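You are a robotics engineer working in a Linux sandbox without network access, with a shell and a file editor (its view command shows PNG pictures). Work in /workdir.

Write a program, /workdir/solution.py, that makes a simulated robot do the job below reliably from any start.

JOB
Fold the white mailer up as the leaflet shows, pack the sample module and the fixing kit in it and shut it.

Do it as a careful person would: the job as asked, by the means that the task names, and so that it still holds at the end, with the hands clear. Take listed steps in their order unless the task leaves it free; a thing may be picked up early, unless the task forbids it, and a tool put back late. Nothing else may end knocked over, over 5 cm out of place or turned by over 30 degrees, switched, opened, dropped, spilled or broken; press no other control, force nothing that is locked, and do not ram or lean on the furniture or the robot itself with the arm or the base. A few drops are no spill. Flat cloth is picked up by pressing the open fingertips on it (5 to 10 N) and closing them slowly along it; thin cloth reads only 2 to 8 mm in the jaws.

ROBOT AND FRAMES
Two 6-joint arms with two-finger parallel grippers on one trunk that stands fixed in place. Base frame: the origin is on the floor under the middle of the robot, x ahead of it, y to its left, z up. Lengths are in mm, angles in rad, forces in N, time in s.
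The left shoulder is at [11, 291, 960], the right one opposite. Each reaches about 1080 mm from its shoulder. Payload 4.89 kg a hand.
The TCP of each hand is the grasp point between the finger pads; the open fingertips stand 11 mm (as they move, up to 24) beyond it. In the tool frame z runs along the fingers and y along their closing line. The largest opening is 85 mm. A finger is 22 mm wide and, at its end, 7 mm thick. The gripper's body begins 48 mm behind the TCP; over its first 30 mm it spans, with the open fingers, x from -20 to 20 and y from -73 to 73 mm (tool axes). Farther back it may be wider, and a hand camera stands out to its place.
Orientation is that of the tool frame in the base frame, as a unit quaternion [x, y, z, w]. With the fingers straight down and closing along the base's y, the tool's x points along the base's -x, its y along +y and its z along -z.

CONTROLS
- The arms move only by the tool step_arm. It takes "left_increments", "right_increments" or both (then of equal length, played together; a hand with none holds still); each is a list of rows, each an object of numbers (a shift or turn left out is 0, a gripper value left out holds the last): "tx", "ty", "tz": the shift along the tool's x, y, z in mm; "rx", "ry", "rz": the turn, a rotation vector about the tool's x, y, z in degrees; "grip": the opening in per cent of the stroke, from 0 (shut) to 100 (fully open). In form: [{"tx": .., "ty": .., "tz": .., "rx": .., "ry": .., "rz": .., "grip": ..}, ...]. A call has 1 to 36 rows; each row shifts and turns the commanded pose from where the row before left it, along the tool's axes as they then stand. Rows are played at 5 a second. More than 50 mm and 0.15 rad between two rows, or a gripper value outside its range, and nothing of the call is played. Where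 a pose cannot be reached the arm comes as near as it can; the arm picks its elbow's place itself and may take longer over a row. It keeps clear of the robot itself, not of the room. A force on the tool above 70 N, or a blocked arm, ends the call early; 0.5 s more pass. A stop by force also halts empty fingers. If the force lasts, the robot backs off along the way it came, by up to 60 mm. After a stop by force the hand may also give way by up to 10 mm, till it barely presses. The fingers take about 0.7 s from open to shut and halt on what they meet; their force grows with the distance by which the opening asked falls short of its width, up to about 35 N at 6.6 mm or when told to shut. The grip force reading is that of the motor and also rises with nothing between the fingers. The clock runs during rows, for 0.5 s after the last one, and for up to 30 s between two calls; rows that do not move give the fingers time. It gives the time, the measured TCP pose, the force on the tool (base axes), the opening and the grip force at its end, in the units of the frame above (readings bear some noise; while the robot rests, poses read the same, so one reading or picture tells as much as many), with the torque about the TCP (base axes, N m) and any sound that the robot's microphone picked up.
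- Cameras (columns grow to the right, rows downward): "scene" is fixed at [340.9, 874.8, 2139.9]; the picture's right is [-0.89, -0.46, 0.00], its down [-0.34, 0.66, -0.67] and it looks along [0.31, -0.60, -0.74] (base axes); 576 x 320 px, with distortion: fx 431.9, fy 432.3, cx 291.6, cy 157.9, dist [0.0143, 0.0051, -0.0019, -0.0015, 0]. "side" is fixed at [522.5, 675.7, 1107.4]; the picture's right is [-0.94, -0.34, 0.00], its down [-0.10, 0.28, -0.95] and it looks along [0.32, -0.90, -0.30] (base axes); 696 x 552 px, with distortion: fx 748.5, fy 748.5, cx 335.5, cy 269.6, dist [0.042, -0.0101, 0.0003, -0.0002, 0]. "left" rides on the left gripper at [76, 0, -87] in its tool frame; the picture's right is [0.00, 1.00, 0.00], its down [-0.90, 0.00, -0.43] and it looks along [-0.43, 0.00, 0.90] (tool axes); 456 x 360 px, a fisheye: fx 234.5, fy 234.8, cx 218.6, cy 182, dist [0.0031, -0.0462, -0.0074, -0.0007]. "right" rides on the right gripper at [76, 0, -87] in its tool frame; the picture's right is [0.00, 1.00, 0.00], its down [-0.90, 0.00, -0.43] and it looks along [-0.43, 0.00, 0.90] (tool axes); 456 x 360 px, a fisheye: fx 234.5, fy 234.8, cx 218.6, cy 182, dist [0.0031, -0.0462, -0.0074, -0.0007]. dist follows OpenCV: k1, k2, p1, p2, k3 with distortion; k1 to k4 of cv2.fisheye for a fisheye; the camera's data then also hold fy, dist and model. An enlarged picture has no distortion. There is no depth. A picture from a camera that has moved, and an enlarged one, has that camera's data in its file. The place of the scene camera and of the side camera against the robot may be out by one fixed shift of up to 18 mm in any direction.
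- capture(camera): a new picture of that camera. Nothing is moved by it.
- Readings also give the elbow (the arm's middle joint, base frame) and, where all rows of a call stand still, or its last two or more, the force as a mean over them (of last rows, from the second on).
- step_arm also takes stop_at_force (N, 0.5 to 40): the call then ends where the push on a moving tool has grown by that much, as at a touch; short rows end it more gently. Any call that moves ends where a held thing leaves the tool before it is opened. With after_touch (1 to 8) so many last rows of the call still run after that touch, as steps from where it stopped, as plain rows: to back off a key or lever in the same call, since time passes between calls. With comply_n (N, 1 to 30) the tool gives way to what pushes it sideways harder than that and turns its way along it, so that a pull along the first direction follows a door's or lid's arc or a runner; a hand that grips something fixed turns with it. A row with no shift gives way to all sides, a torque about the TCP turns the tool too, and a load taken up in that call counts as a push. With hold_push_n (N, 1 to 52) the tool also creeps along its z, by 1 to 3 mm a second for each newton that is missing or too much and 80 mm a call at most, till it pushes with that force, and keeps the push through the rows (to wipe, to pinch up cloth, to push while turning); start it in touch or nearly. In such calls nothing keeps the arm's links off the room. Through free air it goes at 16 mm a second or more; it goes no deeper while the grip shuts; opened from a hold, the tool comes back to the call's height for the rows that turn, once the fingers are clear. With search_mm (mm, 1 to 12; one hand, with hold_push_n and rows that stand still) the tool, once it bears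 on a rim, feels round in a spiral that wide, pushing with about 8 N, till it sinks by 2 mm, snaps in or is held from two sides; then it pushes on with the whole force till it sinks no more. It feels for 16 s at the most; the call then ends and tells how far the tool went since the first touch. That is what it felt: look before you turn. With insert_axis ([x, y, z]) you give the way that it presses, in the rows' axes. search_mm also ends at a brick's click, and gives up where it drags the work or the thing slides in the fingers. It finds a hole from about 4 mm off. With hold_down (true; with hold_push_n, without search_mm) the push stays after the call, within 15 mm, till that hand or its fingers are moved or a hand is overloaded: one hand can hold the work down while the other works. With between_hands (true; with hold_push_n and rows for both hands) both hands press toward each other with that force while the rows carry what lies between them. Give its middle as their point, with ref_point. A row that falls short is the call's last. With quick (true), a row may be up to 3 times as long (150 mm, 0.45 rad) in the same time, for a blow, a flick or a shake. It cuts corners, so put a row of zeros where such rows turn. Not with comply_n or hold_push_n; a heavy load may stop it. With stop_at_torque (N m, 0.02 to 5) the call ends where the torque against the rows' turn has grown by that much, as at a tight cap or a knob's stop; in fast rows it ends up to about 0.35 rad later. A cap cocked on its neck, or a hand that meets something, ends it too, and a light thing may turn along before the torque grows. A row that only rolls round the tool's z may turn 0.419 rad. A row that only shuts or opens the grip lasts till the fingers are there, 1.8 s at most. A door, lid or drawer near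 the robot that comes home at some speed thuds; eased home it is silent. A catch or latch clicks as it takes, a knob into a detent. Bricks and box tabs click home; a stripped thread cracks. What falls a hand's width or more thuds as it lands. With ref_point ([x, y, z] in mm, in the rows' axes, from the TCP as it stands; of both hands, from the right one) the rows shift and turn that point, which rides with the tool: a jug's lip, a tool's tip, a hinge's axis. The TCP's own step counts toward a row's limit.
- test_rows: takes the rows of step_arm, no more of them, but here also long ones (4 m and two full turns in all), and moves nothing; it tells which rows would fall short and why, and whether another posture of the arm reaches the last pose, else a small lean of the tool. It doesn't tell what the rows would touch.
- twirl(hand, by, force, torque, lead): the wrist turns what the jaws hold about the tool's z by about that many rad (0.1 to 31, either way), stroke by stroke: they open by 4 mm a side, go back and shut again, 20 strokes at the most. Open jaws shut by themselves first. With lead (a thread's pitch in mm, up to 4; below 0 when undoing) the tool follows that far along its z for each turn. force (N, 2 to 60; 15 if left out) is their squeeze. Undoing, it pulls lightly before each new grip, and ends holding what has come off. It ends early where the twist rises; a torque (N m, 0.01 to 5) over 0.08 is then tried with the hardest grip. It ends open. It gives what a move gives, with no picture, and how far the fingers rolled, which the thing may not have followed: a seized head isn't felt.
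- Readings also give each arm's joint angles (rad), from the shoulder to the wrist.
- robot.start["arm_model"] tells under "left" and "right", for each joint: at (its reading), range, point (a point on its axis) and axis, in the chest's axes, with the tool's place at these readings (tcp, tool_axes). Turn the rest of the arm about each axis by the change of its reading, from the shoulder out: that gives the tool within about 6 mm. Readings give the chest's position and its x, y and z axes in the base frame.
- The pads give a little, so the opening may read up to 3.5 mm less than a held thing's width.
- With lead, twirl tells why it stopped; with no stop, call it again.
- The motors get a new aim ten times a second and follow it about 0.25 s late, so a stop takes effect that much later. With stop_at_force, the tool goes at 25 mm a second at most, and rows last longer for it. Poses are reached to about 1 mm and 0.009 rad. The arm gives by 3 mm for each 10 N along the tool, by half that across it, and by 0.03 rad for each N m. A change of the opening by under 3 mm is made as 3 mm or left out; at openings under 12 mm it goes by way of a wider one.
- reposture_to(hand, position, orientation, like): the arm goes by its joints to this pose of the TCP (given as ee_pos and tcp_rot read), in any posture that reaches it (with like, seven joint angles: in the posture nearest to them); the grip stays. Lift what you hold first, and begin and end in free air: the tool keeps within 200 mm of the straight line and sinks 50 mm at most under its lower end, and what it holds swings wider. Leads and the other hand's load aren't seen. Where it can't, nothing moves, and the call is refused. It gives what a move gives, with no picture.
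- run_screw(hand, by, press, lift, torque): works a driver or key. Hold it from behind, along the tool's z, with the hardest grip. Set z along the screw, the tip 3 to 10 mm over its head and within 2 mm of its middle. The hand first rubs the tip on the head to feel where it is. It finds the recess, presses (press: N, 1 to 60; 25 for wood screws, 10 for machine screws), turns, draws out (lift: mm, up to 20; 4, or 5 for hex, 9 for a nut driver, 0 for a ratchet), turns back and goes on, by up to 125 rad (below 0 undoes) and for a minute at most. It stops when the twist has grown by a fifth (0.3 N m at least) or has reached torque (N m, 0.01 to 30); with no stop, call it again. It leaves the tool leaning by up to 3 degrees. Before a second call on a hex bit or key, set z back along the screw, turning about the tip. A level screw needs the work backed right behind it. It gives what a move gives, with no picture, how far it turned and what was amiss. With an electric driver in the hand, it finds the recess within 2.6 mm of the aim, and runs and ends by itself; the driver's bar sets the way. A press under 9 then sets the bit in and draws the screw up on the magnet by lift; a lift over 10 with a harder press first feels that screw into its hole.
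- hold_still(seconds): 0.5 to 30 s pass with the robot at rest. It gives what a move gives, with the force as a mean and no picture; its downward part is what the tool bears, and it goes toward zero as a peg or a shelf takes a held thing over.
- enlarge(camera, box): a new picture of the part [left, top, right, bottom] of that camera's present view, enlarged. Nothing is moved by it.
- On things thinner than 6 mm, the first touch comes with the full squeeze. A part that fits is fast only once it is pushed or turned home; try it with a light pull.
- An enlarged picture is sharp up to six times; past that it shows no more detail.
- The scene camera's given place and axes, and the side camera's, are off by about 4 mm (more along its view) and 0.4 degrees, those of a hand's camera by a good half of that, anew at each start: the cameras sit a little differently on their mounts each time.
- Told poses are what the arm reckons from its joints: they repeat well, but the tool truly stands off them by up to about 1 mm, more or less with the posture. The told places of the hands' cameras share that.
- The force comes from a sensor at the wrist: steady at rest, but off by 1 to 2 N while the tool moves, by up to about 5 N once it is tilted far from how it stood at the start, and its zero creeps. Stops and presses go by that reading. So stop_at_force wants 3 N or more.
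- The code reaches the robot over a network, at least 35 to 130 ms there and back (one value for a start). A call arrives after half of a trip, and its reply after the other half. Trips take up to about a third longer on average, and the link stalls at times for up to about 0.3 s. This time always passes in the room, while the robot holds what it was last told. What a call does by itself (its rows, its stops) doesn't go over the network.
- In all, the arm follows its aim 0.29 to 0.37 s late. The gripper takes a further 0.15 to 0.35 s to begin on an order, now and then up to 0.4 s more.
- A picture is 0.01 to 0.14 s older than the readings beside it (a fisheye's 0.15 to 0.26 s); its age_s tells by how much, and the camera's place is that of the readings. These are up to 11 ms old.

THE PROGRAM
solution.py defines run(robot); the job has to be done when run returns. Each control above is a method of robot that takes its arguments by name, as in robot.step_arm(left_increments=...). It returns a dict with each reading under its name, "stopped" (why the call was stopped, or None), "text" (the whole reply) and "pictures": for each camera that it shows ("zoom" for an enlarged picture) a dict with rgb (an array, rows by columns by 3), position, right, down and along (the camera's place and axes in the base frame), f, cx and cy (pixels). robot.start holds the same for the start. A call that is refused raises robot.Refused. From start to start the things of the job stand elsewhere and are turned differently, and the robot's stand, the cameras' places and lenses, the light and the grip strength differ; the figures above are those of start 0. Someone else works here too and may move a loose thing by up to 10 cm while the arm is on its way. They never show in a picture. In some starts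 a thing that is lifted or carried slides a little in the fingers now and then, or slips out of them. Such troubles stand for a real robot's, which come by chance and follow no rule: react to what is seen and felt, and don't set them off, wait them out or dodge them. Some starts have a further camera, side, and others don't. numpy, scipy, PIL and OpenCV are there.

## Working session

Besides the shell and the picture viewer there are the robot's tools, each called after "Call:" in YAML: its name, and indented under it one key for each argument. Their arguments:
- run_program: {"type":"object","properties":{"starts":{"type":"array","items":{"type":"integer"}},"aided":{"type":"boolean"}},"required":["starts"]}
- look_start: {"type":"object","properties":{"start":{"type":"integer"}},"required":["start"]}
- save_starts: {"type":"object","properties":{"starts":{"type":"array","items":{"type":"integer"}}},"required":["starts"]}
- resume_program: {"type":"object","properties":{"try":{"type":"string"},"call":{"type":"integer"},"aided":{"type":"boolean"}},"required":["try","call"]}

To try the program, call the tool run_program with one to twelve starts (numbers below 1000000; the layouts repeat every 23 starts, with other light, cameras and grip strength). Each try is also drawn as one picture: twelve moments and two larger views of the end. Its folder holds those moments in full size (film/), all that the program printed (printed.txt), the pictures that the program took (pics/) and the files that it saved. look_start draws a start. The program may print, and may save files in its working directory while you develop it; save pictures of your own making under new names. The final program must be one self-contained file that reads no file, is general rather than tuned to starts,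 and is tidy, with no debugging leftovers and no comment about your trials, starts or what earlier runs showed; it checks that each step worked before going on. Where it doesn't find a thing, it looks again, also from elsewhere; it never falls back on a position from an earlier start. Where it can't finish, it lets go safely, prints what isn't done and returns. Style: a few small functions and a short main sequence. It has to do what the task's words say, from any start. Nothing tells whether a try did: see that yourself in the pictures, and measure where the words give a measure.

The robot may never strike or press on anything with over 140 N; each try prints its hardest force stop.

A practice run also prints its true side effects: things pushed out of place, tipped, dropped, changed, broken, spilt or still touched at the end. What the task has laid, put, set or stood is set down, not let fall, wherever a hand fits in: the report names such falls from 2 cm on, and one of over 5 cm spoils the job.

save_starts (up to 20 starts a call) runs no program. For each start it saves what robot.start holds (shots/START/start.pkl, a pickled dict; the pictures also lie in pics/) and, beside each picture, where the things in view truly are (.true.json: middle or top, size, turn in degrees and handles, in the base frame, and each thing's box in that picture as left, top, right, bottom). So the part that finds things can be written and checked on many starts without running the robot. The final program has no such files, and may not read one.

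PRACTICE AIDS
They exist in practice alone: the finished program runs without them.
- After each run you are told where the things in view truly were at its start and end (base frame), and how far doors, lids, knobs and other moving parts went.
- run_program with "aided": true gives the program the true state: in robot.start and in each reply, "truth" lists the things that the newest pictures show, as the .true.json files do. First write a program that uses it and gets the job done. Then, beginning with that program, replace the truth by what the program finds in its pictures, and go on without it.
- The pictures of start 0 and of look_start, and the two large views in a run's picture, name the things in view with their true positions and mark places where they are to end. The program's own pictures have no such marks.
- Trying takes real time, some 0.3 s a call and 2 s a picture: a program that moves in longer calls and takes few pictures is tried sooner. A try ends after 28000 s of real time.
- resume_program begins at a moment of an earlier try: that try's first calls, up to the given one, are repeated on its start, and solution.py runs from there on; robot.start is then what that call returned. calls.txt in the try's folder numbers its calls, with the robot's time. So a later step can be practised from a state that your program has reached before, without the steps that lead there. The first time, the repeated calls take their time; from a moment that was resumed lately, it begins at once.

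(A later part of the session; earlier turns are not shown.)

Call:
run_program:
  starts: [49,59,75,80,94,96,99,100]
  aided: true

```text
start 49: the program ran to its end; ended at 731 s after 405 calls; force stops 0; side effects: none; picture: runs/046_start49/film.png
truly, at the start (base frame, mm): white mailer middle [811.0, -299.0, 741.0], turned -44.0 degrees; sample module middle [891.0, 26.0, 752.0], turned -71.0 degrees; white mailer inside top [814.0, -297.0, 743.0], turned -44.0 degrees; fixing kit middle [809.0, -572.0, 749.0], turned 79.0 degrees; white mailer left inner wall middle [665.0, -160.0, 741.0], turned to -0.0 degrees (shut 90.0, open 0.0); white mailer left wall top middle [690.0, -184.0, 741.0], turned to -0.0 degrees (shut 90.0, open 0.0); white mailer left lid wing middle [849.0, -99.0, 741.0], turned to 0.0 degrees (shut 90.0, open 0.0); white mailer left back ear middle [784.0, -156.0, 741.0], turned to 0.0 degrees (shut 90.0, open 0.0); white mailer left outer wall middle [716.0, -209.0, 741.0], turned to -0.0 degrees (shut 90.0, open 0.0); white mailer left front ear middle [667.0, -279.0, 741.0], turned to -0.0 degrees (shut 90.0, open 0.0); white mailer front wall middle [752.0, -362.0, 741.0], turned to 0.0 degrees (shut 90.0, open 0.0)
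truly, at the end (base frame, mm): white mailer middle [767.0, -65.0, 741.0], turned -90.0 degrees; sample module middle [763.0, -67.0, 755.0], turned -92.0 degrees; white mailer inside top [771.0, -65.0, 743.0], turned -90.0 degrees; fixing kit middle [767.0, -65.0, 776.0], turned 90.0 degrees; white mailer right wall top middle [767.0, -160.0, 807.0], turned to 90.0 degrees (shut 90.0, open 0.0); white mailer left wall top middle [768.0, 30.0, 806.0], turned to 92.7 degrees (shut 90.0, open 0.0); white mailer right front ear middle [736.0, -160.0, 773.0], turned to 89.5 degrees (shut 90.0, open 0.0); white mailer left front ear middle [738.0, 30.0, 773.0], turned to 89.5 degrees (shut 90.0, open 0.0); white mailer right outer wall middle [767.0, -164.0, 774.0], turned to 89.6 degrees (shut 90.0, open 0.0); white mailer right lid wing middle [768.0, -153.0, 781.0], turned to 89.1 degrees (shut 90.0, open 0.0); white mailer right inner wall middle [767.0, -157.0, 775.0], turned to 89.4 degrees (shut 90.0, open 0.0); white mailer left outer wall middle [768.0, 33.0, 774.0], turned to 89.6 degrees (shut 90.0, open 0.0); white mailer left lid wing middle [769.0, 22.0, 781.0], turned to 89.1 degrees (shut 90.0, open 0.0); white mailer left inner wall middle [768.0, 26.0, 774.0], turned to 86.7 degrees (shut 90.0, open 0.0); white mailer right back ear middle [796.0, -160.0, 772.0], turned to 89.5 degrees (shut 90.0, open 0.0); white mailer left back ear middle [798.0, 30.0, 772.0], turned to 89.5 degrees (shut 90.0, open 0.0)
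truly, parts that move: white mailer left inner wall turns from 90 (shut) to 0 (open) degrees: -0 at the start, -0 to 107.3 on the way, 86.7 at the end; white mailer left wall top turns from 90 (shut) to 0 (open) degrees: -0 at the start, -0 to 99.5 on the way, 92.7 at the end; white mailer left lid wing turns from 90 (shut) to 0 (open) degrees: 0 at the start, 0 to 162.2 on the way, 89.1 at the end; white mailer left back ear turns from 90 (shut) to 0 (open) degrees: 0 at the start, -66 to 166 on the way, 89.5 at the end; white mailer left outer wall turns from 90 (shut) to 0 (open) degrees: -0 at the start, -0.1 to 92.7 on the way, 89.6 at the end; white mailer left front ear turns from 90 (shut) to 0 (open) degrees: -0 at the start, -14 to 167.1 on the way, 89.5 at the end; white mailer front wall turns from 90 (shut) to 0 (open) degrees: 0 at the start, 0 to 141.7 on the way, 89.3 at the end; white mailer back wall turns from 90 (shut) to 0 (open) degrees: -0 at the start, -0 to 158.9 on the way, 91.1 at the end
#198 Trouble with raising the left wall: the fingers did not get under the side wall
#405 END F=89 B=91 L=91 T=89 lo=90 lt=93 li=87 ro=90 rt=90 ri=89 lfe=90 rfe=90 lbe=90 rbe=90 lw=89 rw=89 box(767,-65,741;-90,0) mod(763,-67,755;-92,0) kit(767,-65,776;90,0)

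start 59: the program ran to its end; ended at 720 s after 389 calls; force stops 0; side effects: none; picture: runs/046_start59/film.png
truly, at the start (base frame, mm): white mailer middle [779.0, -307.0, 741.0], turned -9.0 degrees; sample module middle [716.0, 166.0, 752.0], turned 96.0 degrees; white mailer inside top [780.0, -303.0, 743.0], turned -9.0 degrees; fixing kit middle [717.0, -532.0, 749.0], turned -8.0 degrees; white mailer left inner wall middle [580.0, -275.0, 741.0], turned to -0.0 degrees (shut 90.0, open 0.0); white mailer left front ear middle [649.0, -372.0, 741.0], turned to -0.0 degrees (shut 90.0, open 0.0); white mailer left wall top middle [615.0, -281.0, 741.0], turned to -0.0 degrees (shut 90.0, open 0.0); white mailer left outer wall middle [650.0, -286.0, 741.0], turned to -0.0 degrees (shut 90.0, open 0.0); white mailer left back ear middle [675.0, -204.0, 741.0], turned to 0.0 degrees (shut 90.0, open 0.0); white mailer front wall middle [766.0, -392.0, 741.0], turned to 0.0 degrees (shut 90.0, open 0.0); white mailer left lid wing middle [697.0, -120.0, 741.0], turned to 0.0 degrees (shut 90.0, open 0.0); white mailer back wall middle [793.0, -221.0, 741.0], turned to -0.0 degrees (shut 90.0, open 0.0); white mailer tuck flap middle [819.0, -57.0, 741.0], turned to -0.0 degrees (shut 90.0, open 0.0); white mailer lid middle [806.0, -137.0, 741.0], turned to -0.0 degrees (shut 90.0, open 0.0); white mailer right front ear middle [883.0, -409.0, 741.0], turned to -0.0 degrees (shut 90.0, open 0.0)
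truly, at the end (base frame, mm): white mailer middle [722.0, -62.0, 741.0], turned -89.0 degrees; sample module middle [722.0, -63.0, 755.0], turned 91.0 degrees; white mailer inside top [726.0, -62.0, 743.0], turned -89.0 degrees; fixing kit middle [725.0, -62.0, 776.0], turned 91.0 degrees; white mailer right wall top middle [723.0, -157.0, 806.0], turned to 90.7 degrees (shut 90.0, open 0.0); white mailer left wall top middle [721.0, 33.0, 806.0], turned to 92.6 degrees (shut 90.0, open 0.0); white mailer right front ear middle [693.0, -158.0, 773.0], turned to 89.5 degrees (shut 90.0, open 0.0); white mailer left front ear middle [690.0, 33.0, 773.0], turned to 89.5 degrees (shut 90.0, open 0.0); white mailer right outer wall middle [723.0, -161.0, 774.0], turned to 89.6 degrees (shut 90.0, open 0.0); white mailer left outer wall middle [721.0, 36.0, 774.0], turned to 89.6 degrees (shut 90.0, open 0.0); white mailer right lid wing middle [724.0, -150.0, 780.0], turned to 89.1 degrees (shut 90.0, open 0.0); white mailer right inner wall middle [723.0, -154.0, 774.0], turned to 88.7 degrees (shut 90.0, open 0.0); white mailer left lid wing middle [722.0, 25.0, 780.0], turned to 89.1 degrees (shut 90.0, open 0.0); white mailer left inner wall middle [721.0, 29.0, 774.0], turned to 86.7 degrees (shut 90.0, open 0.0); white mailer right back ear middle [753.0, -157.0, 772.0], turned to 89.5 degrees (shut 90.0, open 0.0); white mailer left back ear middle [750.0, 33.0, 772.0], turned to 89.5 degrees (shut 90.0, open 0.0)
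truly, parts that move: white mailer left inner wall turns from 90 (shut) to 0 (open) degrees: -0 at the start, -0 to 109.8 on the way, 86.7 at the end; white mailer left front ear turns from 90 (shut) to 0 (open) degrees: -0 at the start, -23 to 167.6 on the way, 89.5 at the end; white mailer left wall top turns from 90 (shut) to 0 (open) degrees: -0 at the start, -0 to 99.5 on the way, 92.6 at the end; white mailer left outer wall turns from 90 (shut) to 0 (open) degrees: -0 at the start, -0 to 91.9 on the way, 89.6 at the end; white mailer left back ear turns from 90 (shut) to 0 (open) degrees: 0 at the start, -68.7 to 171.1 on the way, 89.5 at the end; white mailer front wall turns from 90 (shut) to 0 (open) degrees: 0 at the start, 0 to 144.9 on the way, 89.3 at the end; white mailer left lid wing turns from 90 (shut) to 0 (open) degrees: 0 at the start, 0 to 163 on the way, 89.1 at the end; white mailer back wall turns from 90 (shut) to 0 (open) degrees: -0 at the start, -0 to 159.6 on the way, 91.1 at the end
#186 Trouble with raising the left wall: the fingers did not get under the side wall
#389 END F=89 B=91 L=91 T=88 lo=90 lt=93 li=87 ro=90 rt=91 ri=89 lfe=90 rfe=90 lbe=90 rbe=90 lw=89 rw=89 box(722,-62,741;-89,0) mod(722,-63,755;91,0) kit(725,-62,776;91,0)

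start 75: the program ran to its end; ended at 622 s after 348 calls; force stops 0; side effects: none; picture: runs/046_start75/film.png
truly, at the start (base frame, mm): white mailer middle [805.0, -338.0, 741.0], turned 144.0 degrees; sample module middle [766.0, 71.0, 752.0], turned 78.0 degrees; white mailer inside top [802.0, -342.0, 743.0], turned 144.0 degrees; fixing kit middle [844.0, -678.0, 749.0], turned -167.0 degrees; white mailer right lid wing middle [614.0, -411.0, 741.0], turned to 0.0 degrees (shut 90.0, open 0.0); white mailer tuck flap middle [655.0, -542.0, 741.0], turned to -0.0 degrees (shut 90.0, open 0.0); white mailer lid middle [703.0, -477.0, 741.0], turned to -0.0 degrees (shut 90.0, open 0.0); white mailer right back ear middle [659.0, -337.0, 741.0], turned to 0.0 degrees (shut 90.0, open 0.0); white mailer back wall middle [754.0, -408.0, 741.0], turned to -0.0 degrees (shut 90.0, open 0.0); white mailer left lid wing middle [793.0, -542.0, 741.0], turned to 0.0 degrees (shut 90.0, open 0.0); white mailer right inner wall middle [642.0, -219.0, 741.0], turned to -0.0 degrees (shut 90.0, open 0.0); white mailer right outer wall middle [699.0, -261.0, 741.0], turned to -0.0 degrees (shut 90.0, open 0.0); white mailer right wall top middle [670.0, -240.0, 741.0], turned to -0.0 degrees (shut 90.0, open 0.0); white mailer left back ear middle [850.0, -477.0, 741.0], turned to 0.0 degrees (shut 90.0, open 0.0); white mailer right front ear middle [759.0, -199.0, 741.0], turned to -0.0 degrees (shut 90.0, open 0.0); white mailer left outer wall middle [910.0, -416.0, 741.0], turned to -0.0 degrees (shut 90.0, open 0.0)
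truly, at the end (base frame, mm): white mailer middle [767.0, -63.0, 741.0], turned -89.0 degrees; sample module middle [761.0, -65.0, 755.0], turned 90.0 degrees; white mailer inside top [771.0, -63.0, 743.0], turned -89.0 degrees; fixing kit middle [766.0, -61.0, 776.0], turned -89.0 degrees; white mailer right wall top middle [768.0, -158.0, 807.0], turned to 89.0 degrees (shut 90.0, open 0.0); white mailer left wall top middle [766.0, 32.0, 806.0], turned to 92.6 degrees (shut 90.0, open 0.0); white mailer right front ear middle [738.0, -158.0, 773.0], turned to 89.5 degrees (shut 90.0, open 0.0); white mailer left front ear middle [735.0, 32.0, 773.0], turned to 89.5 degrees (shut 90.0, open 0.0); white mailer right outer wall middle [768.0, -161.0, 774.0], turned to 89.6 degrees (shut 90.0, open 0.0); white mailer left outer wall middle [766.0, 36.0, 774.0], turned to 89.6 degrees (shut 90.0, open 0.0); white mailer right lid wing middle [769.0, -150.0, 781.0], turned to 89.1 degrees (shut 90.0, open 0.0); white mailer right inner wall middle [768.0, -154.0, 775.0], turned to 90.4 degrees (shut 90.0, open 0.0); white mailer left lid wing middle [767.0, 25.0, 781.0], turned to 89.1 degrees (shut 90.0, open 0.0); white mailer left inner wall middle [766.0, 29.0, 774.0], turned to 86.7 degrees (shut 90.0, open 0.0); white mailer right back ear middle [798.0, -158.0, 772.0], turned to 89.5 degrees (shut 90.0, open 0.0); white mailer left back ear middle [795.0, 33.0, 772.0], turned to 89.5 degrees (shut 90.0, open 0.0)
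truly, parts that move: white mailer right lid wing turns from 90 (shut) to 0 (open) degrees: 0 at the start, -0.5 to 159.9 on the way, 89.1 at the end; white mailer tuck flap turns from 90 (shut) to 0 (open) degrees: -0 at the start, -1.2 to 107.1 on the way, 88.6 at the end; white mailer lid turns from 90 (shut) to 0 (open) degrees: -0 at the start, -42.5 to 91 on the way, 91 at the end; white mailer right back ear turns from 90 (shut) to 0 (open) degrees: 0 at the start, -76.4 to 172 on the way, 89.5 at the end; white mailer back wall turns from 90 (shut) to 0 (open) degrees: -0 at the start, -0 to 161.9 on the way, 91.1 at the end; white mailer left lid wing turns from 90 (shut) to 0 (open) degrees: 0 at the start, 0 to 162.4 on the way, 89.1 at the end; white mailer right inner wall turns from 90 (shut) to 0 (open) degrees: -0 at the start, -0 to 110.4 on the way, 90.4 at the end; white mailer right outer wall turns from 90 (shut) to 0 (open) degrees: -0 at the start, -2.2 to 91.2 on the way, 89.6 at the end
#348 END F=89 B=91 L=91 T=89 lo=90 lt=93 li=87 ro=90 rt=89 ri=90 lfe=90 rfe=90 lbe=90 rbe=90 lw=89 rw=89 box(767,-63,741;-89,0) mod(761,-65,755;90,0) kit(766,-61,776;-89,0)

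start 80: the program ran to its end; ended at 741 s after 394 calls; force stops 0; side effects: none; picture: runs/046_start80/film.png
truly, at the start (base frame, mm): white mailer middle [763.0, -333.0, 741.0], turned -98.0 degrees; sample module middle [753.0, 108.0, 752.0], turned 148.0 degrees; white mailer inside top [767.0, -333.0, 743.0], turned -98.0 degrees; fixing kit middle [752.0, -655.0, 749.0], turned 143.0 degrees; white mailer right front ear middle [662.0, -439.0, 741.0], turned to -0.0 degrees (shut 90.0, open 0.0); white mailer right inner wall middle [735.0, -533.0, 741.0], turned to 0.0 degrees (shut 90.0, open 0.0); white mailer right wall top middle [740.0, -498.0, 741.0], turned to 0.0 degrees (shut 90.0, open 0.0); white mailer right outer wall middle [745.0, -462.0, 741.0], turned to -0.0 degrees (shut 90.0, open 0.0); white mailer front wall middle [677.0, -321.0, 741.0], turned to 0.0 degrees (shut 90.0, open 0.0); white mailer left front ear middle [694.0, -203.0, 741.0], turned to -0.0 degrees (shut 90.0, open 0.0); white mailer right back ear middle [831.0, -462.0, 741.0], turned to 0.0 degrees (shut 90.0, open 0.0); white mailer left inner wall middle [790.0, -132.0, 741.0], turned to 0.0 degrees (shut 90.0, open 0.0); white mailer left wall top middle [785.0, -167.0, 741.0], turned to 0.0 degrees (shut 90.0, open 0.0)
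truly, at the end (base frame, mm): white mailer middle [721.0, -51.0, 741.0], turned -92.0 degrees; sample module middle [717.0, -57.0, 755.0], turned 87.0 degrees; white mailer inside top [725.0, -51.0, 743.0], turned -92.0 degrees; fixing kit middle [723.0, -54.0, 776.0], turned -92.0 degrees; white mailer left wall top middle [724.0, 44.0, 806.0], turned to 92.9 degrees (shut 90.0, open 0.0); white mailer right wall top middle [718.0, -146.0, 806.0], turned to 92.4 degrees (shut 90.0, open 0.0); white mailer left front ear middle [693.0, 45.0, 773.0], turned to 89.5 degrees (shut 90.0, open 0.0); white mailer right front ear middle [688.0, -145.0, 773.0], turned to 89.5 degrees (shut 90.0, open 0.0); white mailer left outer wall middle [724.0, 47.0, 774.0], turned to 89.6 degrees (shut 90.0, open 0.0); white mailer left lid wing middle [725.0, 36.0, 780.0], turned to 89.1 degrees (shut 90.0, open 0.0); white mailer left inner wall middle [723.0, 40.0, 774.0], turned to 86.5 degrees (shut 90.0, open 0.0); white mailer right outer wall middle [718.0, -150.0, 774.0], turned to 89.6 degrees (shut 90.0, open 0.0); white mailer right lid wing middle [720.0, -139.0, 780.0], turned to 89.1 degrees (shut 90.0, open 0.0); white mailer right inner wall middle [718.0, -142.0, 774.0], turned to 87.0 degrees (shut 90.0, open 0.0); white mailer left back ear middle [753.0, 43.0, 772.0], turned to 89.5 degrees (shut 90.0, open 0.0); white mailer right back ear middle [748.0, -147.0, 772.0], turned to 89.5 degrees (shut 90.0, open 0.0)
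truly, parts that move: white mailer right front ear turns from 90 (shut) to 0 (open) degrees: -0 at the start, -19.4 to 170 on the way, 89.5 at the end; white mailer right inner wall turns from 90 (shut) to 0 (open) degrees: 0 at the start, 0 to 109.6 on the way, 87 at the end; white mailer right wall top turns from 90 (shut) to 0 (open) degrees: 0 at the start, 0 to 99.2 on the way, 92.4 at the end; white mailer right outer wall turns from 90 (shut) to 0 (open) degrees: -0 at the start, -0 to 90.4 on the way, 89.6 at the end; white mailer front wall turns from 90 (shut) to 0 (open) degrees: 0 at the start, 0 to 143.5 on the way, 89.2 at the end; white mailer left front ear turns from 90 (shut) to 0 (open) degrees: -0 at the start, -19.4 to 166.6 on the way, 89.5 at the end; white mailer right back ear turns from 90 (shut) to 0 (open) degrees: 0 at the start, -71 to 166.6 on the way, 89.5 at the end; white mailer left inner wall turns from 90 (shut) to 0 (open) degrees: 0 at the start, 0 to 110.9 on the way, 86.5 at the end
#300 Trouble with packing the fixing kit: the fixing kit is not between the fingers
#394 END F=89 B=91 L=91 T=88 lo=90 lt=93 li=86 ro=90 rt=92 ri=87 lfe=90 rfe=90 lbe=90 rbe=90 lw=89 rw=89 box(721,-51,741;-92,0) mod(717,-57,755;87,0) kit(723,-54,776;-92,0)

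start 94: the program ran to its end; ended at 648 s after 369 calls; force stops 0; side effects: none; picture: runs/046_start94/film.png
truly, at the start (base frame, mm): white mailer middle [756.0, -184.0, 741.0], turned -145.0 degrees; sample module middle [797.0, 120.0, 752.0], turned 9.0 degrees; white mailer inside top [758.0, -187.0, 743.0], turned -145.0 degrees; fixing kit middle [721.0, -522.0, 749.0], turned -136.0 degrees; white mailer right lid wing middle [764.0, -388.0, 741.0], turned to 0.0 degrees (shut 90.0, open 0.0); white mailer right back ear middle [708.0, -322.0, 741.0], turned to 0.0 degrees (shut 90.0, open 0.0); white mailer right inner wall middle [591.0, -300.0, 741.0], turned to -0.0 degrees (shut 90.0, open 0.0); white mailer right wall top middle [620.0, -280.0, 741.0], turned to -0.0 degrees (shut 90.0, open 0.0); white mailer right outer wall middle [649.0, -259.0, 741.0], turned to -0.0 degrees (shut 90.0, open 0.0); white mailer lid middle [855.0, -324.0, 741.0], turned to -0.0 degrees (shut 90.0, open 0.0); white mailer back wall middle [806.0, -254.0, 741.0], turned to -0.0 degrees (shut 90.0, open 0.0); white mailer tuck flap middle [902.0, -390.0, 741.0], turned to -0.0 degrees (shut 90.0, open 0.0); white mailer right front ear middle [610.0, -182.0, 741.0], turned to -0.0 degrees (shut 90.0, open 0.0); white mailer left lid wing middle [946.0, -260.0, 741.0], turned to 0.0 degrees (shut 90.0, open 0.0); white mailer front wall middle [706.0, -113.0, 741.0], turned to 0.0 degrees (shut 90.0, open 0.0); white mailer left back ear middle [902.0, -185.0, 741.0], turned to 0.0 degrees (shut 90.0, open 0.0)
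truly, at the end (base frame, mm): white mailer middle [711.0, -61.0, 741.0], turned -90.0 degrees; sample module middle [706.0, -63.0, 755.0], turned -90.0 degrees; white mailer inside top [715.0, -61.0, 743.0], turned -90.0 degrees; fixing kit middle [709.0, -59.0, 776.0], turned -90.0 degrees; white mailer right wall top middle [711.0, -157.0, 806.0], turned to 94.8 degrees (shut 90.0, open 0.0); white mailer left wall top middle [711.0, 34.0, 807.0], turned to 87.8 degrees (shut 90.0, open 0.0); white mailer right front ear middle [681.0, -157.0, 773.0], turned to 89.5 degrees (shut 90.0, open 0.0); white mailer left front ear middle [680.0, 34.0, 773.0], turned to 89.5 degrees (shut 90.0, open 0.0); white mailer right outer wall middle [711.0, -160.0, 774.0], turned to 89.6 degrees (shut 90.0, open 0.0); white mailer left outer wall middle [711.0, 37.0, 774.0], turned to 89.6 degrees (shut 90.0, open 0.0); white mailer right lid wing middle [712.0, -149.0, 781.0], turned to 88.1 degrees (shut 90.0, open 0.0); white mailer left lid wing middle [712.0, 26.0, 781.0], turned to 89.1 degrees (shut 90.0, open 0.0); white mailer right inner wall middle [711.0, -153.0, 774.0], turned to 85.5 degrees (shut 90.0, open 0.0); white mailer left inner wall middle [711.0, 30.0, 775.0], turned to 91.6 degrees (shut 90.0, open 0.0); white mailer right back ear middle [741.0, -156.0, 772.0], turned to 89.5 degrees (shut 90.0, open 0.0); white mailer left back ear middle [740.0, 34.0, 772.0], turned to 89.5 degrees (shut 90.0, open 0.0)
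truly, parts that move: white mailer right lid wing turns from 90 (shut) to 0 (open) degrees: 0 at the start, -0.1 to 160.5 on the way, 88.1 at the end; white mailer right back ear turns from 90 (shut) to 0 (open) degrees: 0 at the start, -77.2 to 166.9 on the way, 89.5 at the end; white mailer right inner wall turns from 90 (shut) to 0 (open) degrees: -0 at the start, -0 to 108.7 on the way, 85.5 at the end; white mailer right wall top turns from 90 (shut) to 0 (open) degrees: -0 at the start, -0 to 99.3 on the way, 94.8 at the end; white mailer right outer wall turns from 90 (shut) to 0 (open) degrees: -0 at the start, -2.2 to 92.8 on the way, 89.6 at the end; white mailer lid turns from 90 (shut) to 0 (open) degrees: -0 at the start, -42.1 to 90.5 on the way, 90.5 at the end; white mailer back wall turns from 90 (shut) to 0 (open) degrees: -0 at the start, -0 to 162.1 on the way, 91.1 at the end; white mailer tuck flap turns from 90 (shut) to 0 (open) degrees: -0 at the start, -0.9 to 108.4 on the way, 89.2 at the end
#369 END F=89 B=91 L=90 T=89 lo=90 lt=88 li=92 ro=90 rt=95 ri=86 lfe=90 rfe=90 lbe=90 rbe=90 lw=89 rw=88 box(711,-61,741;-90,0) mod(706,-63,755;-90,0) kit(709,-59,776;-90,0)

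start 96: the program ran to its end; ended at 724 s after 392 calls; force stops 0; side effects: none; picture: runs/046_start96/film.png
truly, at the start (base frame, mm): white mailer middle [751.0, -179.0, 741.0], turned -104.0 degrees; sample module middle [943.0, 43.0, 752.0], turned 130.0 degrees; white mailer inside top [755.0, -180.0, 743.0], turned -104.0 degrees; fixing kit middle [866.0, -547.0, 749.0], turned -166.0 degrees
truly, at the end (base frame, mm): white mailer middle [718.0, -58.0, 741.0], turned -89.0 degrees; sample module middle [716.0, -65.0, 755.0], turned 91.0 degrees; white mailer inside top [722.0, -58.0, 743.0], turned -89.0 degrees; fixing kit middle [718.0, -63.0, 776.0], turned -88.0 degrees; white mailer left wall top middle [716.0, 37.0, 807.0], turned to 90.2 degrees (shut 90.0, open 0.0); white mailer right wall top middle [720.0, -154.0, 806.0], turned to 92.1 degrees (shut 90.0, open 0.0); white mailer left front ear middle [685.0, 36.0, 773.0], turned to 89.5 degrees (shut 90.0, open 0.0); white mailer right front ear middle [689.0, -154.0, 773.0], turned to 89.5 degrees (shut 90.0, open 0.0); white mailer left outer wall middle [716.0, 40.0, 774.0], turned to 89.6 degrees (shut 90.0, open 0.0); white mailer left lid wing middle [717.0, 29.0, 781.0], turned to 89.1 degrees (shut 90.0, open 0.0); white mailer left inner wall middle [716.0, 33.0, 775.0], turned to 89.2 degrees (shut 90.0, open 0.0); white mailer right outer wall middle [720.0, -157.0, 774.0], turned to 89.6 degrees (shut 90.0, open 0.0); white mailer right lid wing middle [721.0, -146.0, 781.0], turned to 89.1 degrees (shut 90.0, open 0.0); white mailer right inner wall middle [720.0, -150.0, 774.0], turned to 87.2 degrees (shut 90.0, open 0.0); white mailer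 left back ear middle [745.0, 37.0, 772.0], turned to 89.5 degrees (shut 90.0, open 0.0); white mailer right back ear middle [749.0, -153.0, 772.0], turned to 89.5 degrees (shut 90.0, open 0.0)
truly, parts that move: white mailer right front ear turns from 90 (shut) to 0 (open) degrees: -0 at the start, -26.5 to 168.5 on the way, 89.5 at the end; white mailer front wall turns from 90 (shut) to 0 (open) degrees: 0 at the start, 0 to 146.1 on the way, 89.2 at the end; white mailer right outer wall turns from 90 (shut) to 0 (open) degrees: -0 at the start, -2.2 to 92.1 on the way, 89.6 at the end; white mailer right wall top turns from 90 (shut) to 0 (open) degrees: 0 at the start, 0 to 99.5 on the way, 92.1 at the end; white mailer right inner wall turns from 90 (shut) to 0 (open) degrees: 0 at the start, 0 to 108.8 on the way, 87.2 at the end; white mailer left front ear turns from 90 (shut) to 0 (open) degrees: -0 at the start, -26.5 to 167.7 on the way, 89.5 at the end; white mailer right back ear turns from 90 (shut) to 0 (open) degrees: 0 at the start, -72.6 to 169.6 on the way, 89.5 at the end; white mailer left inner wall turns from 90 (shut) to 0 (open) degrees: 0 at the start, 0 to 109.6 on the way, 89.2 at the end
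#392 END F=89 B=91 L=91 T=89 lo=90 lt=90 li=89 ro=90 rt=92 ri=87 lfe=90 rfe=90 lbe=90 rbe=90 lw=89 rw=89 box(718,-58,741;-89,0) mod(716,-65,755;91,0) kit(718,-63,776;-88,0)

start 99: the program ran to its end; ended at 688 s after 369 calls; force stops 0; side effects: none; picture: runs/046_start99/film.png
truly, at the start (base frame, mm): white mailer middle [782.0, -325.0, 741.0], turned -90.0 degrees; sample module middle [734.0, 75.0, 752.0], turned -88.0 degrees; white mailer inside top [786.0, -325.0, 743.0], turned -90.0 degrees; fixing kit middle [775.0, -655.0, 749.0], turned -19.0 degrees; white mailer right front ear middle [697.0, -444.0, 741.0], turned to -0.0 degrees (shut 90.0, open 0.0); white mailer right inner wall middle [782.0, -527.0, 741.0], turned to 0.0 degrees (shut 90.0, open 0.0); white mailer left front ear middle [697.0, -206.0, 741.0], turned to -0.0 degrees (shut 90.0, open 0.0); white mailer right wall top middle [782.0, -492.0, 741.0], turned to 0.0 degrees (shut 90.0, open 0.0); white mailer left inner wall middle [782.0, -123.0, 741.0], turned to 0.0 degrees (shut 90.0, open 0.0); white mailer right outer wall middle [782.0, -456.0, 741.0], turned to -0.0 degrees (shut 90.0, open 0.0); white mailer left wall top middle [782.0, -158.0, 741.0], turned to 0.0 degrees (shut 90.0, open 0.0); white mailer front wall middle [696.0, -325.0, 741.0], turned to 0.0 degrees (shut 90.0, open 0.0); white mailer left outer wall middle [782.0, -194.0, 741.0], turned to -0.0 degrees (shut 90.0, open 0.0)
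truly, at the end (base frame, mm): white mailer middle [724.0, -62.0, 741.0], turned -90.0 degrees; sample module middle [725.0, -64.0, 755.0], turned -89.0 degrees; white mailer inside top [728.0, -62.0, 743.0], turned -90.0 degrees; fixing kit middle [726.0, -63.0, 776.0], turned 91.0 degrees; white mailer right wall top middle [725.0, -158.0, 806.0], turned to 92.2 degrees (shut 90.0, open 0.0); white mailer left wall top middle [723.0, 33.0, 806.0], turned to 92.8 degrees (shut 90.0, open 0.0); white mailer right front ear middle [694.0, -158.0, 773.0], turned to 89.5 degrees (shut 90.0, open 0.0); white mailer left front ear middle [693.0, 32.0, 773.0], turned to 89.5 degrees (shut 90.0, open 0.0); white mailer right outer wall middle [725.0, -161.0, 774.0], turned to 89.6 degrees (shut 90.0, open 0.0); white mailer right lid wing middle [726.0, -150.0, 780.0], turned to 89.1 degrees (shut 90.0, open 0.0); white mailer left outer wall middle [723.0, 36.0, 774.0], turned to 89.6 degrees (shut 90.0, open 0.0); white mailer right inner wall middle [725.0, -154.0, 774.0], turned to 87.2 degrees (shut 90.0, open 0.0); white mailer left lid wing middle [725.0, 25.0, 781.0], turned to 89.1 degrees (shut 90.0, open 0.0); white mailer left inner wall middle [723.0, 29.0, 774.0], turned to 86.5 degrees (shut 90.0, open 0.0); white mailer right back ear middle [754.0, -157.0, 772.0], turned to 89.5 degrees (shut 90.0, open 0.0); white mailer left back ear middle [753.0, 33.0, 772.0], turned to 89.5 degrees (shut 90.0, open 0.0)
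truly, parts that move: white mailer right front ear turns from 90 (shut) to 0 (open) degrees: -0 at the start, -25.3 to 171 on the way, 89.5 at the end; white mailer right inner wall turns from 90 (shut) to 0 (open) degrees: 0 at the start, 0 to 109.3 on the way, 87.2 at the end; white mailer left front ear turns from 90 (shut) to 0 (open) degrees: -0 at the start, -25.3 to 164.9 on the way, 89.5 at the end; white mailer right wall top turns from 90 (shut) to 0 (open) degrees: 0 at the start, 0 to 99.5 on the way, 92.2 at the end; white mailer left inner wall turns from 90 (shut) to 0 (open) degrees: 0 at the start, 0 to 110 on the way, 86.5 at the end; white mailer right outer wall turns from 90 (shut) to 0 (open) degrees: -0 at the start, -1.9 to 92.6 on the way, 89.6 at the end; white mailer left wall top turns from 90 (shut) to 0 (open) degrees: 0 at the start, 0 to 99.5 on the way, 92.8 at the end; white mailer front wall turns from 90 (shut) to 0 (open) degrees: 0 at the start, 0 to 145.7 on the way, 89.2 at the end
#369 END F=89 B=91 L=91 T=88 lo=90 lt=93 li=86 ro=90 rt=92 ri=87 lfe=90 rfe=90 lbe=90 rbe=90 lw=89 rw=89 box(724,-62,741;-90,0) mod(725,-64,755;-89,0) kit(726,-63,776;91,0)

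start 100: the program ran to its end; ended at 678 s after 397 calls; force stops 0; side effects: none; picture: runs/046_start100/film.png
truly, at the start (base frame, mm): white mailer middle [734.0, -214.0, 741.0], turned -124.0 degrees; sample module middle [892.0, 115.0, 752.0], turned 141.0 degrees; white mailer inside top [738.0, -216.0, 743.0], turned -124.0 degrees; fixing kit middle [784.0, -621.0, 749.0], turned 123.0 degrees; white mailer right inner wall middle [622.0, -382.0, 741.0], turned to 0.0 degrees (shut 90.0, open 0.0); white mailer right wall top middle [642.0, -353.0, 741.0], turned to 0.0 degrees (shut 90.0, open 0.0); white mailer right outer wall middle [662.0, -323.0, 741.0], turned to -0.0 degrees (shut 90.0, open 0.0); white mailer right front ear middle [598.0, -265.0, 741.0], turned to -0.0 degrees (shut 90.0, open 0.0); white mailer right back ear middle [739.0, -360.0, 741.0], turned to 0.0 degrees (shut 90.0, open 0.0); white mailer front wall middle [663.0, -166.0, 741.0], turned to 0.0 degrees (shut 90.0, open 0.0); white mailer right lid wing middle [816.0, -401.0, 741.0], turned to 0.0 degrees (shut 90.0, open 0.0); white mailer left front ear middle [729.0, -68.0, 741.0], turned to -0.0 degrees (shut 90.0, open 0.0); white mailer back wall middle [806.0, -262.0, 741.0], turned to -0.0 degrees (shut 90.0, open 0.0); white mailer lid middle [877.0, -309.0, 741.0], turned to -0.0 degrees (shut 90.0, open 0.0); white mailer left wall top middle [827.0, -75.0, 741.0], turned to 0.0 degrees (shut 90.0, open 0.0); white mailer left outer wall middle [807.0, -105.0, 741.0], turned to -0.0 degrees (shut 90.0, open 0.0)
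truly, at the end (base frame, mm): white mailer middle [717.0, -62.0, 741.0], turned -89.0 degrees; sample module middle [715.0, -65.0, 755.0], turned 92.0 degrees; white mailer inside top [721.0, -62.0, 743.0], turned -89.0 degrees; fixing kit middle [717.0, -63.0, 776.0], turned -89.0 degrees; white mailer right wall top middle [720.0, -157.0, 806.0], turned to 92.9 degrees (shut 90.0, open 0.0); white mailer left wall top middle [715.0, 33.0, 806.0], turned to 92.7 degrees (shut 90.0, open 0.0); white mailer right front ear middle [689.0, -158.0, 773.0], turned to 89.5 degrees (shut 90.0, open 0.0); white mailer left front ear middle [685.0, 32.0, 773.0], turned to 89.5 degrees (shut 90.0, open 0.0); white mailer left outer wall middle [715.0, 36.0, 774.0], turned to 89.6 degrees (shut 90.0, open 0.0); white mailer right outer wall middle [720.0, -161.0, 774.0], turned to 89.6 degrees (shut 90.0, open 0.0); white mailer right lid wing middle [721.0, -150.0, 781.0], turned to 89.1 degrees (shut 90.0, open 0.0); white mailer left lid wing middle [717.0, 25.0, 781.0], turned to 90.6 degrees (shut 90.0, open 0.0); white mailer right inner wall middle [720.0, -154.0, 774.0], turned to 86.5 degrees (shut 90.0, open 0.0); white mailer left inner wall middle [715.0, 29.0, 774.0], turned to 86.7 degrees (shut 90.0, open 0.0); white mailer left back ear middle [745.0, 34.0, 772.0], turned to 89.5 degrees (shut 90.0, open 0.0); white mailer right back ear middle [749.0, -157.0, 772.0], turned to 89.5 degrees (shut 90.0, open 0.0)
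truly, parts that move: white mailer right inner wall turns from 90 (shut) to 0 (open) degrees: 0 at the start, 0 to 110 on the way, 86.5 at the end; white mailer right wall top turns from 90 (shut) to 0 (open) degrees: 0 at the start, 0 to 99.4 on the way, 92.9 at the end; white mailer right outer wall turns from 90 (shut) to 0 (open) degrees: -0 at the start, -2.2 to 92.4 on the way, 89.6 at the end; white mailer right front ear turns from 90 (shut) to 0 (open) degrees: -0 at the start, -13 to 171.5 on the way, 89.5 at the end; white mailer right back ear turns from 90 (shut) to 0 (open) degrees: 0 at the start, -72.9 to 167.2 on the way, 89.5 at the end; white mailer front wall turns from 90 (shut) to 0 (open) degrees: 0 at the start, 0 to 141.3 on the way, 89.2 at the end; white mailer right lid wing turns from 90 (shut) to 0 (open) degrees: 0 at the start, -0.4 to 158.6 on the way, 89.1 at the end; white mailer left front ear turns from 90 (shut) to 0 (open) degrees: -0 at the start, -13 to 166.4 on the way, 89.5 at the end
#397 END F=89 B=91 L=91 T=89 lo=90 lt=93 li=87 ro=90 rt=93 ri=86 lfe=90 rfe=90 lbe=90 rbe=90 lw=91 rw=89 box(717,-62,741;-89,0) mod(715,-65,755;92,0) kit(717,-63,776;-89,0)
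```

```bash
cd /workdir && ls && cp -r src src_046 && wc -l src/*.py && cat mk.sh && grep -n "log(" src/*.py | grep -v dev.py
```

```text
exp
fake.py
ids.py
lib.py
mk.sh
model.py
pics
runs
seg.sh
shots
solution.py
src
src_038
src_043
src_ok037
start0
tmp
  227 src/a_base.py
  212 src/b_see.py
  111 src/d_push.py
   74 src/dev.py
  314 src/e_fold.py
  123 src/f_pack.py
   88 src/g_lid.py
   61 src/h_main.py
 1210 total
#!/bin/bash
# mk.sh final | mk.sh FIRST LAST [run folder to take the state from]
cd /workdir
if [ "$1" = final ]; then cat src/[a-z]_*.py > solution.py
else cat src/[a-z]_*.py src/dev.py > solution.py
python3 - "$@" <<'P'
import sys, json
first, last = int(sys.argv[1]), int(sys.argv[2]); state = None
if len(sys.argv) > 3:
    src = open('solution.py').read(); import re
    names = re.findall(r'^    \("([^"]+)", \w+', src.split('STEPS = [')[1].split('\n]')[0], re.M)
    line = [l for l in open(f'runs/{sys.argv[3]}/log.txt') if l.startswith('STEP ' + names[first] + ' {')][0]
    state = json.loads(line[line.index('{'):]); print('resume at call', state['call'], names[first])
open('solution.py', 'a').write(f'def run(robot): run_steps(robot, {first}, {last}, {state!r})\n')
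P
fi
python3 -c "import ast;ast.parse(open('solution.py').read())"
src/e_fold.py:283:    log("   OFFSET", offset)
```

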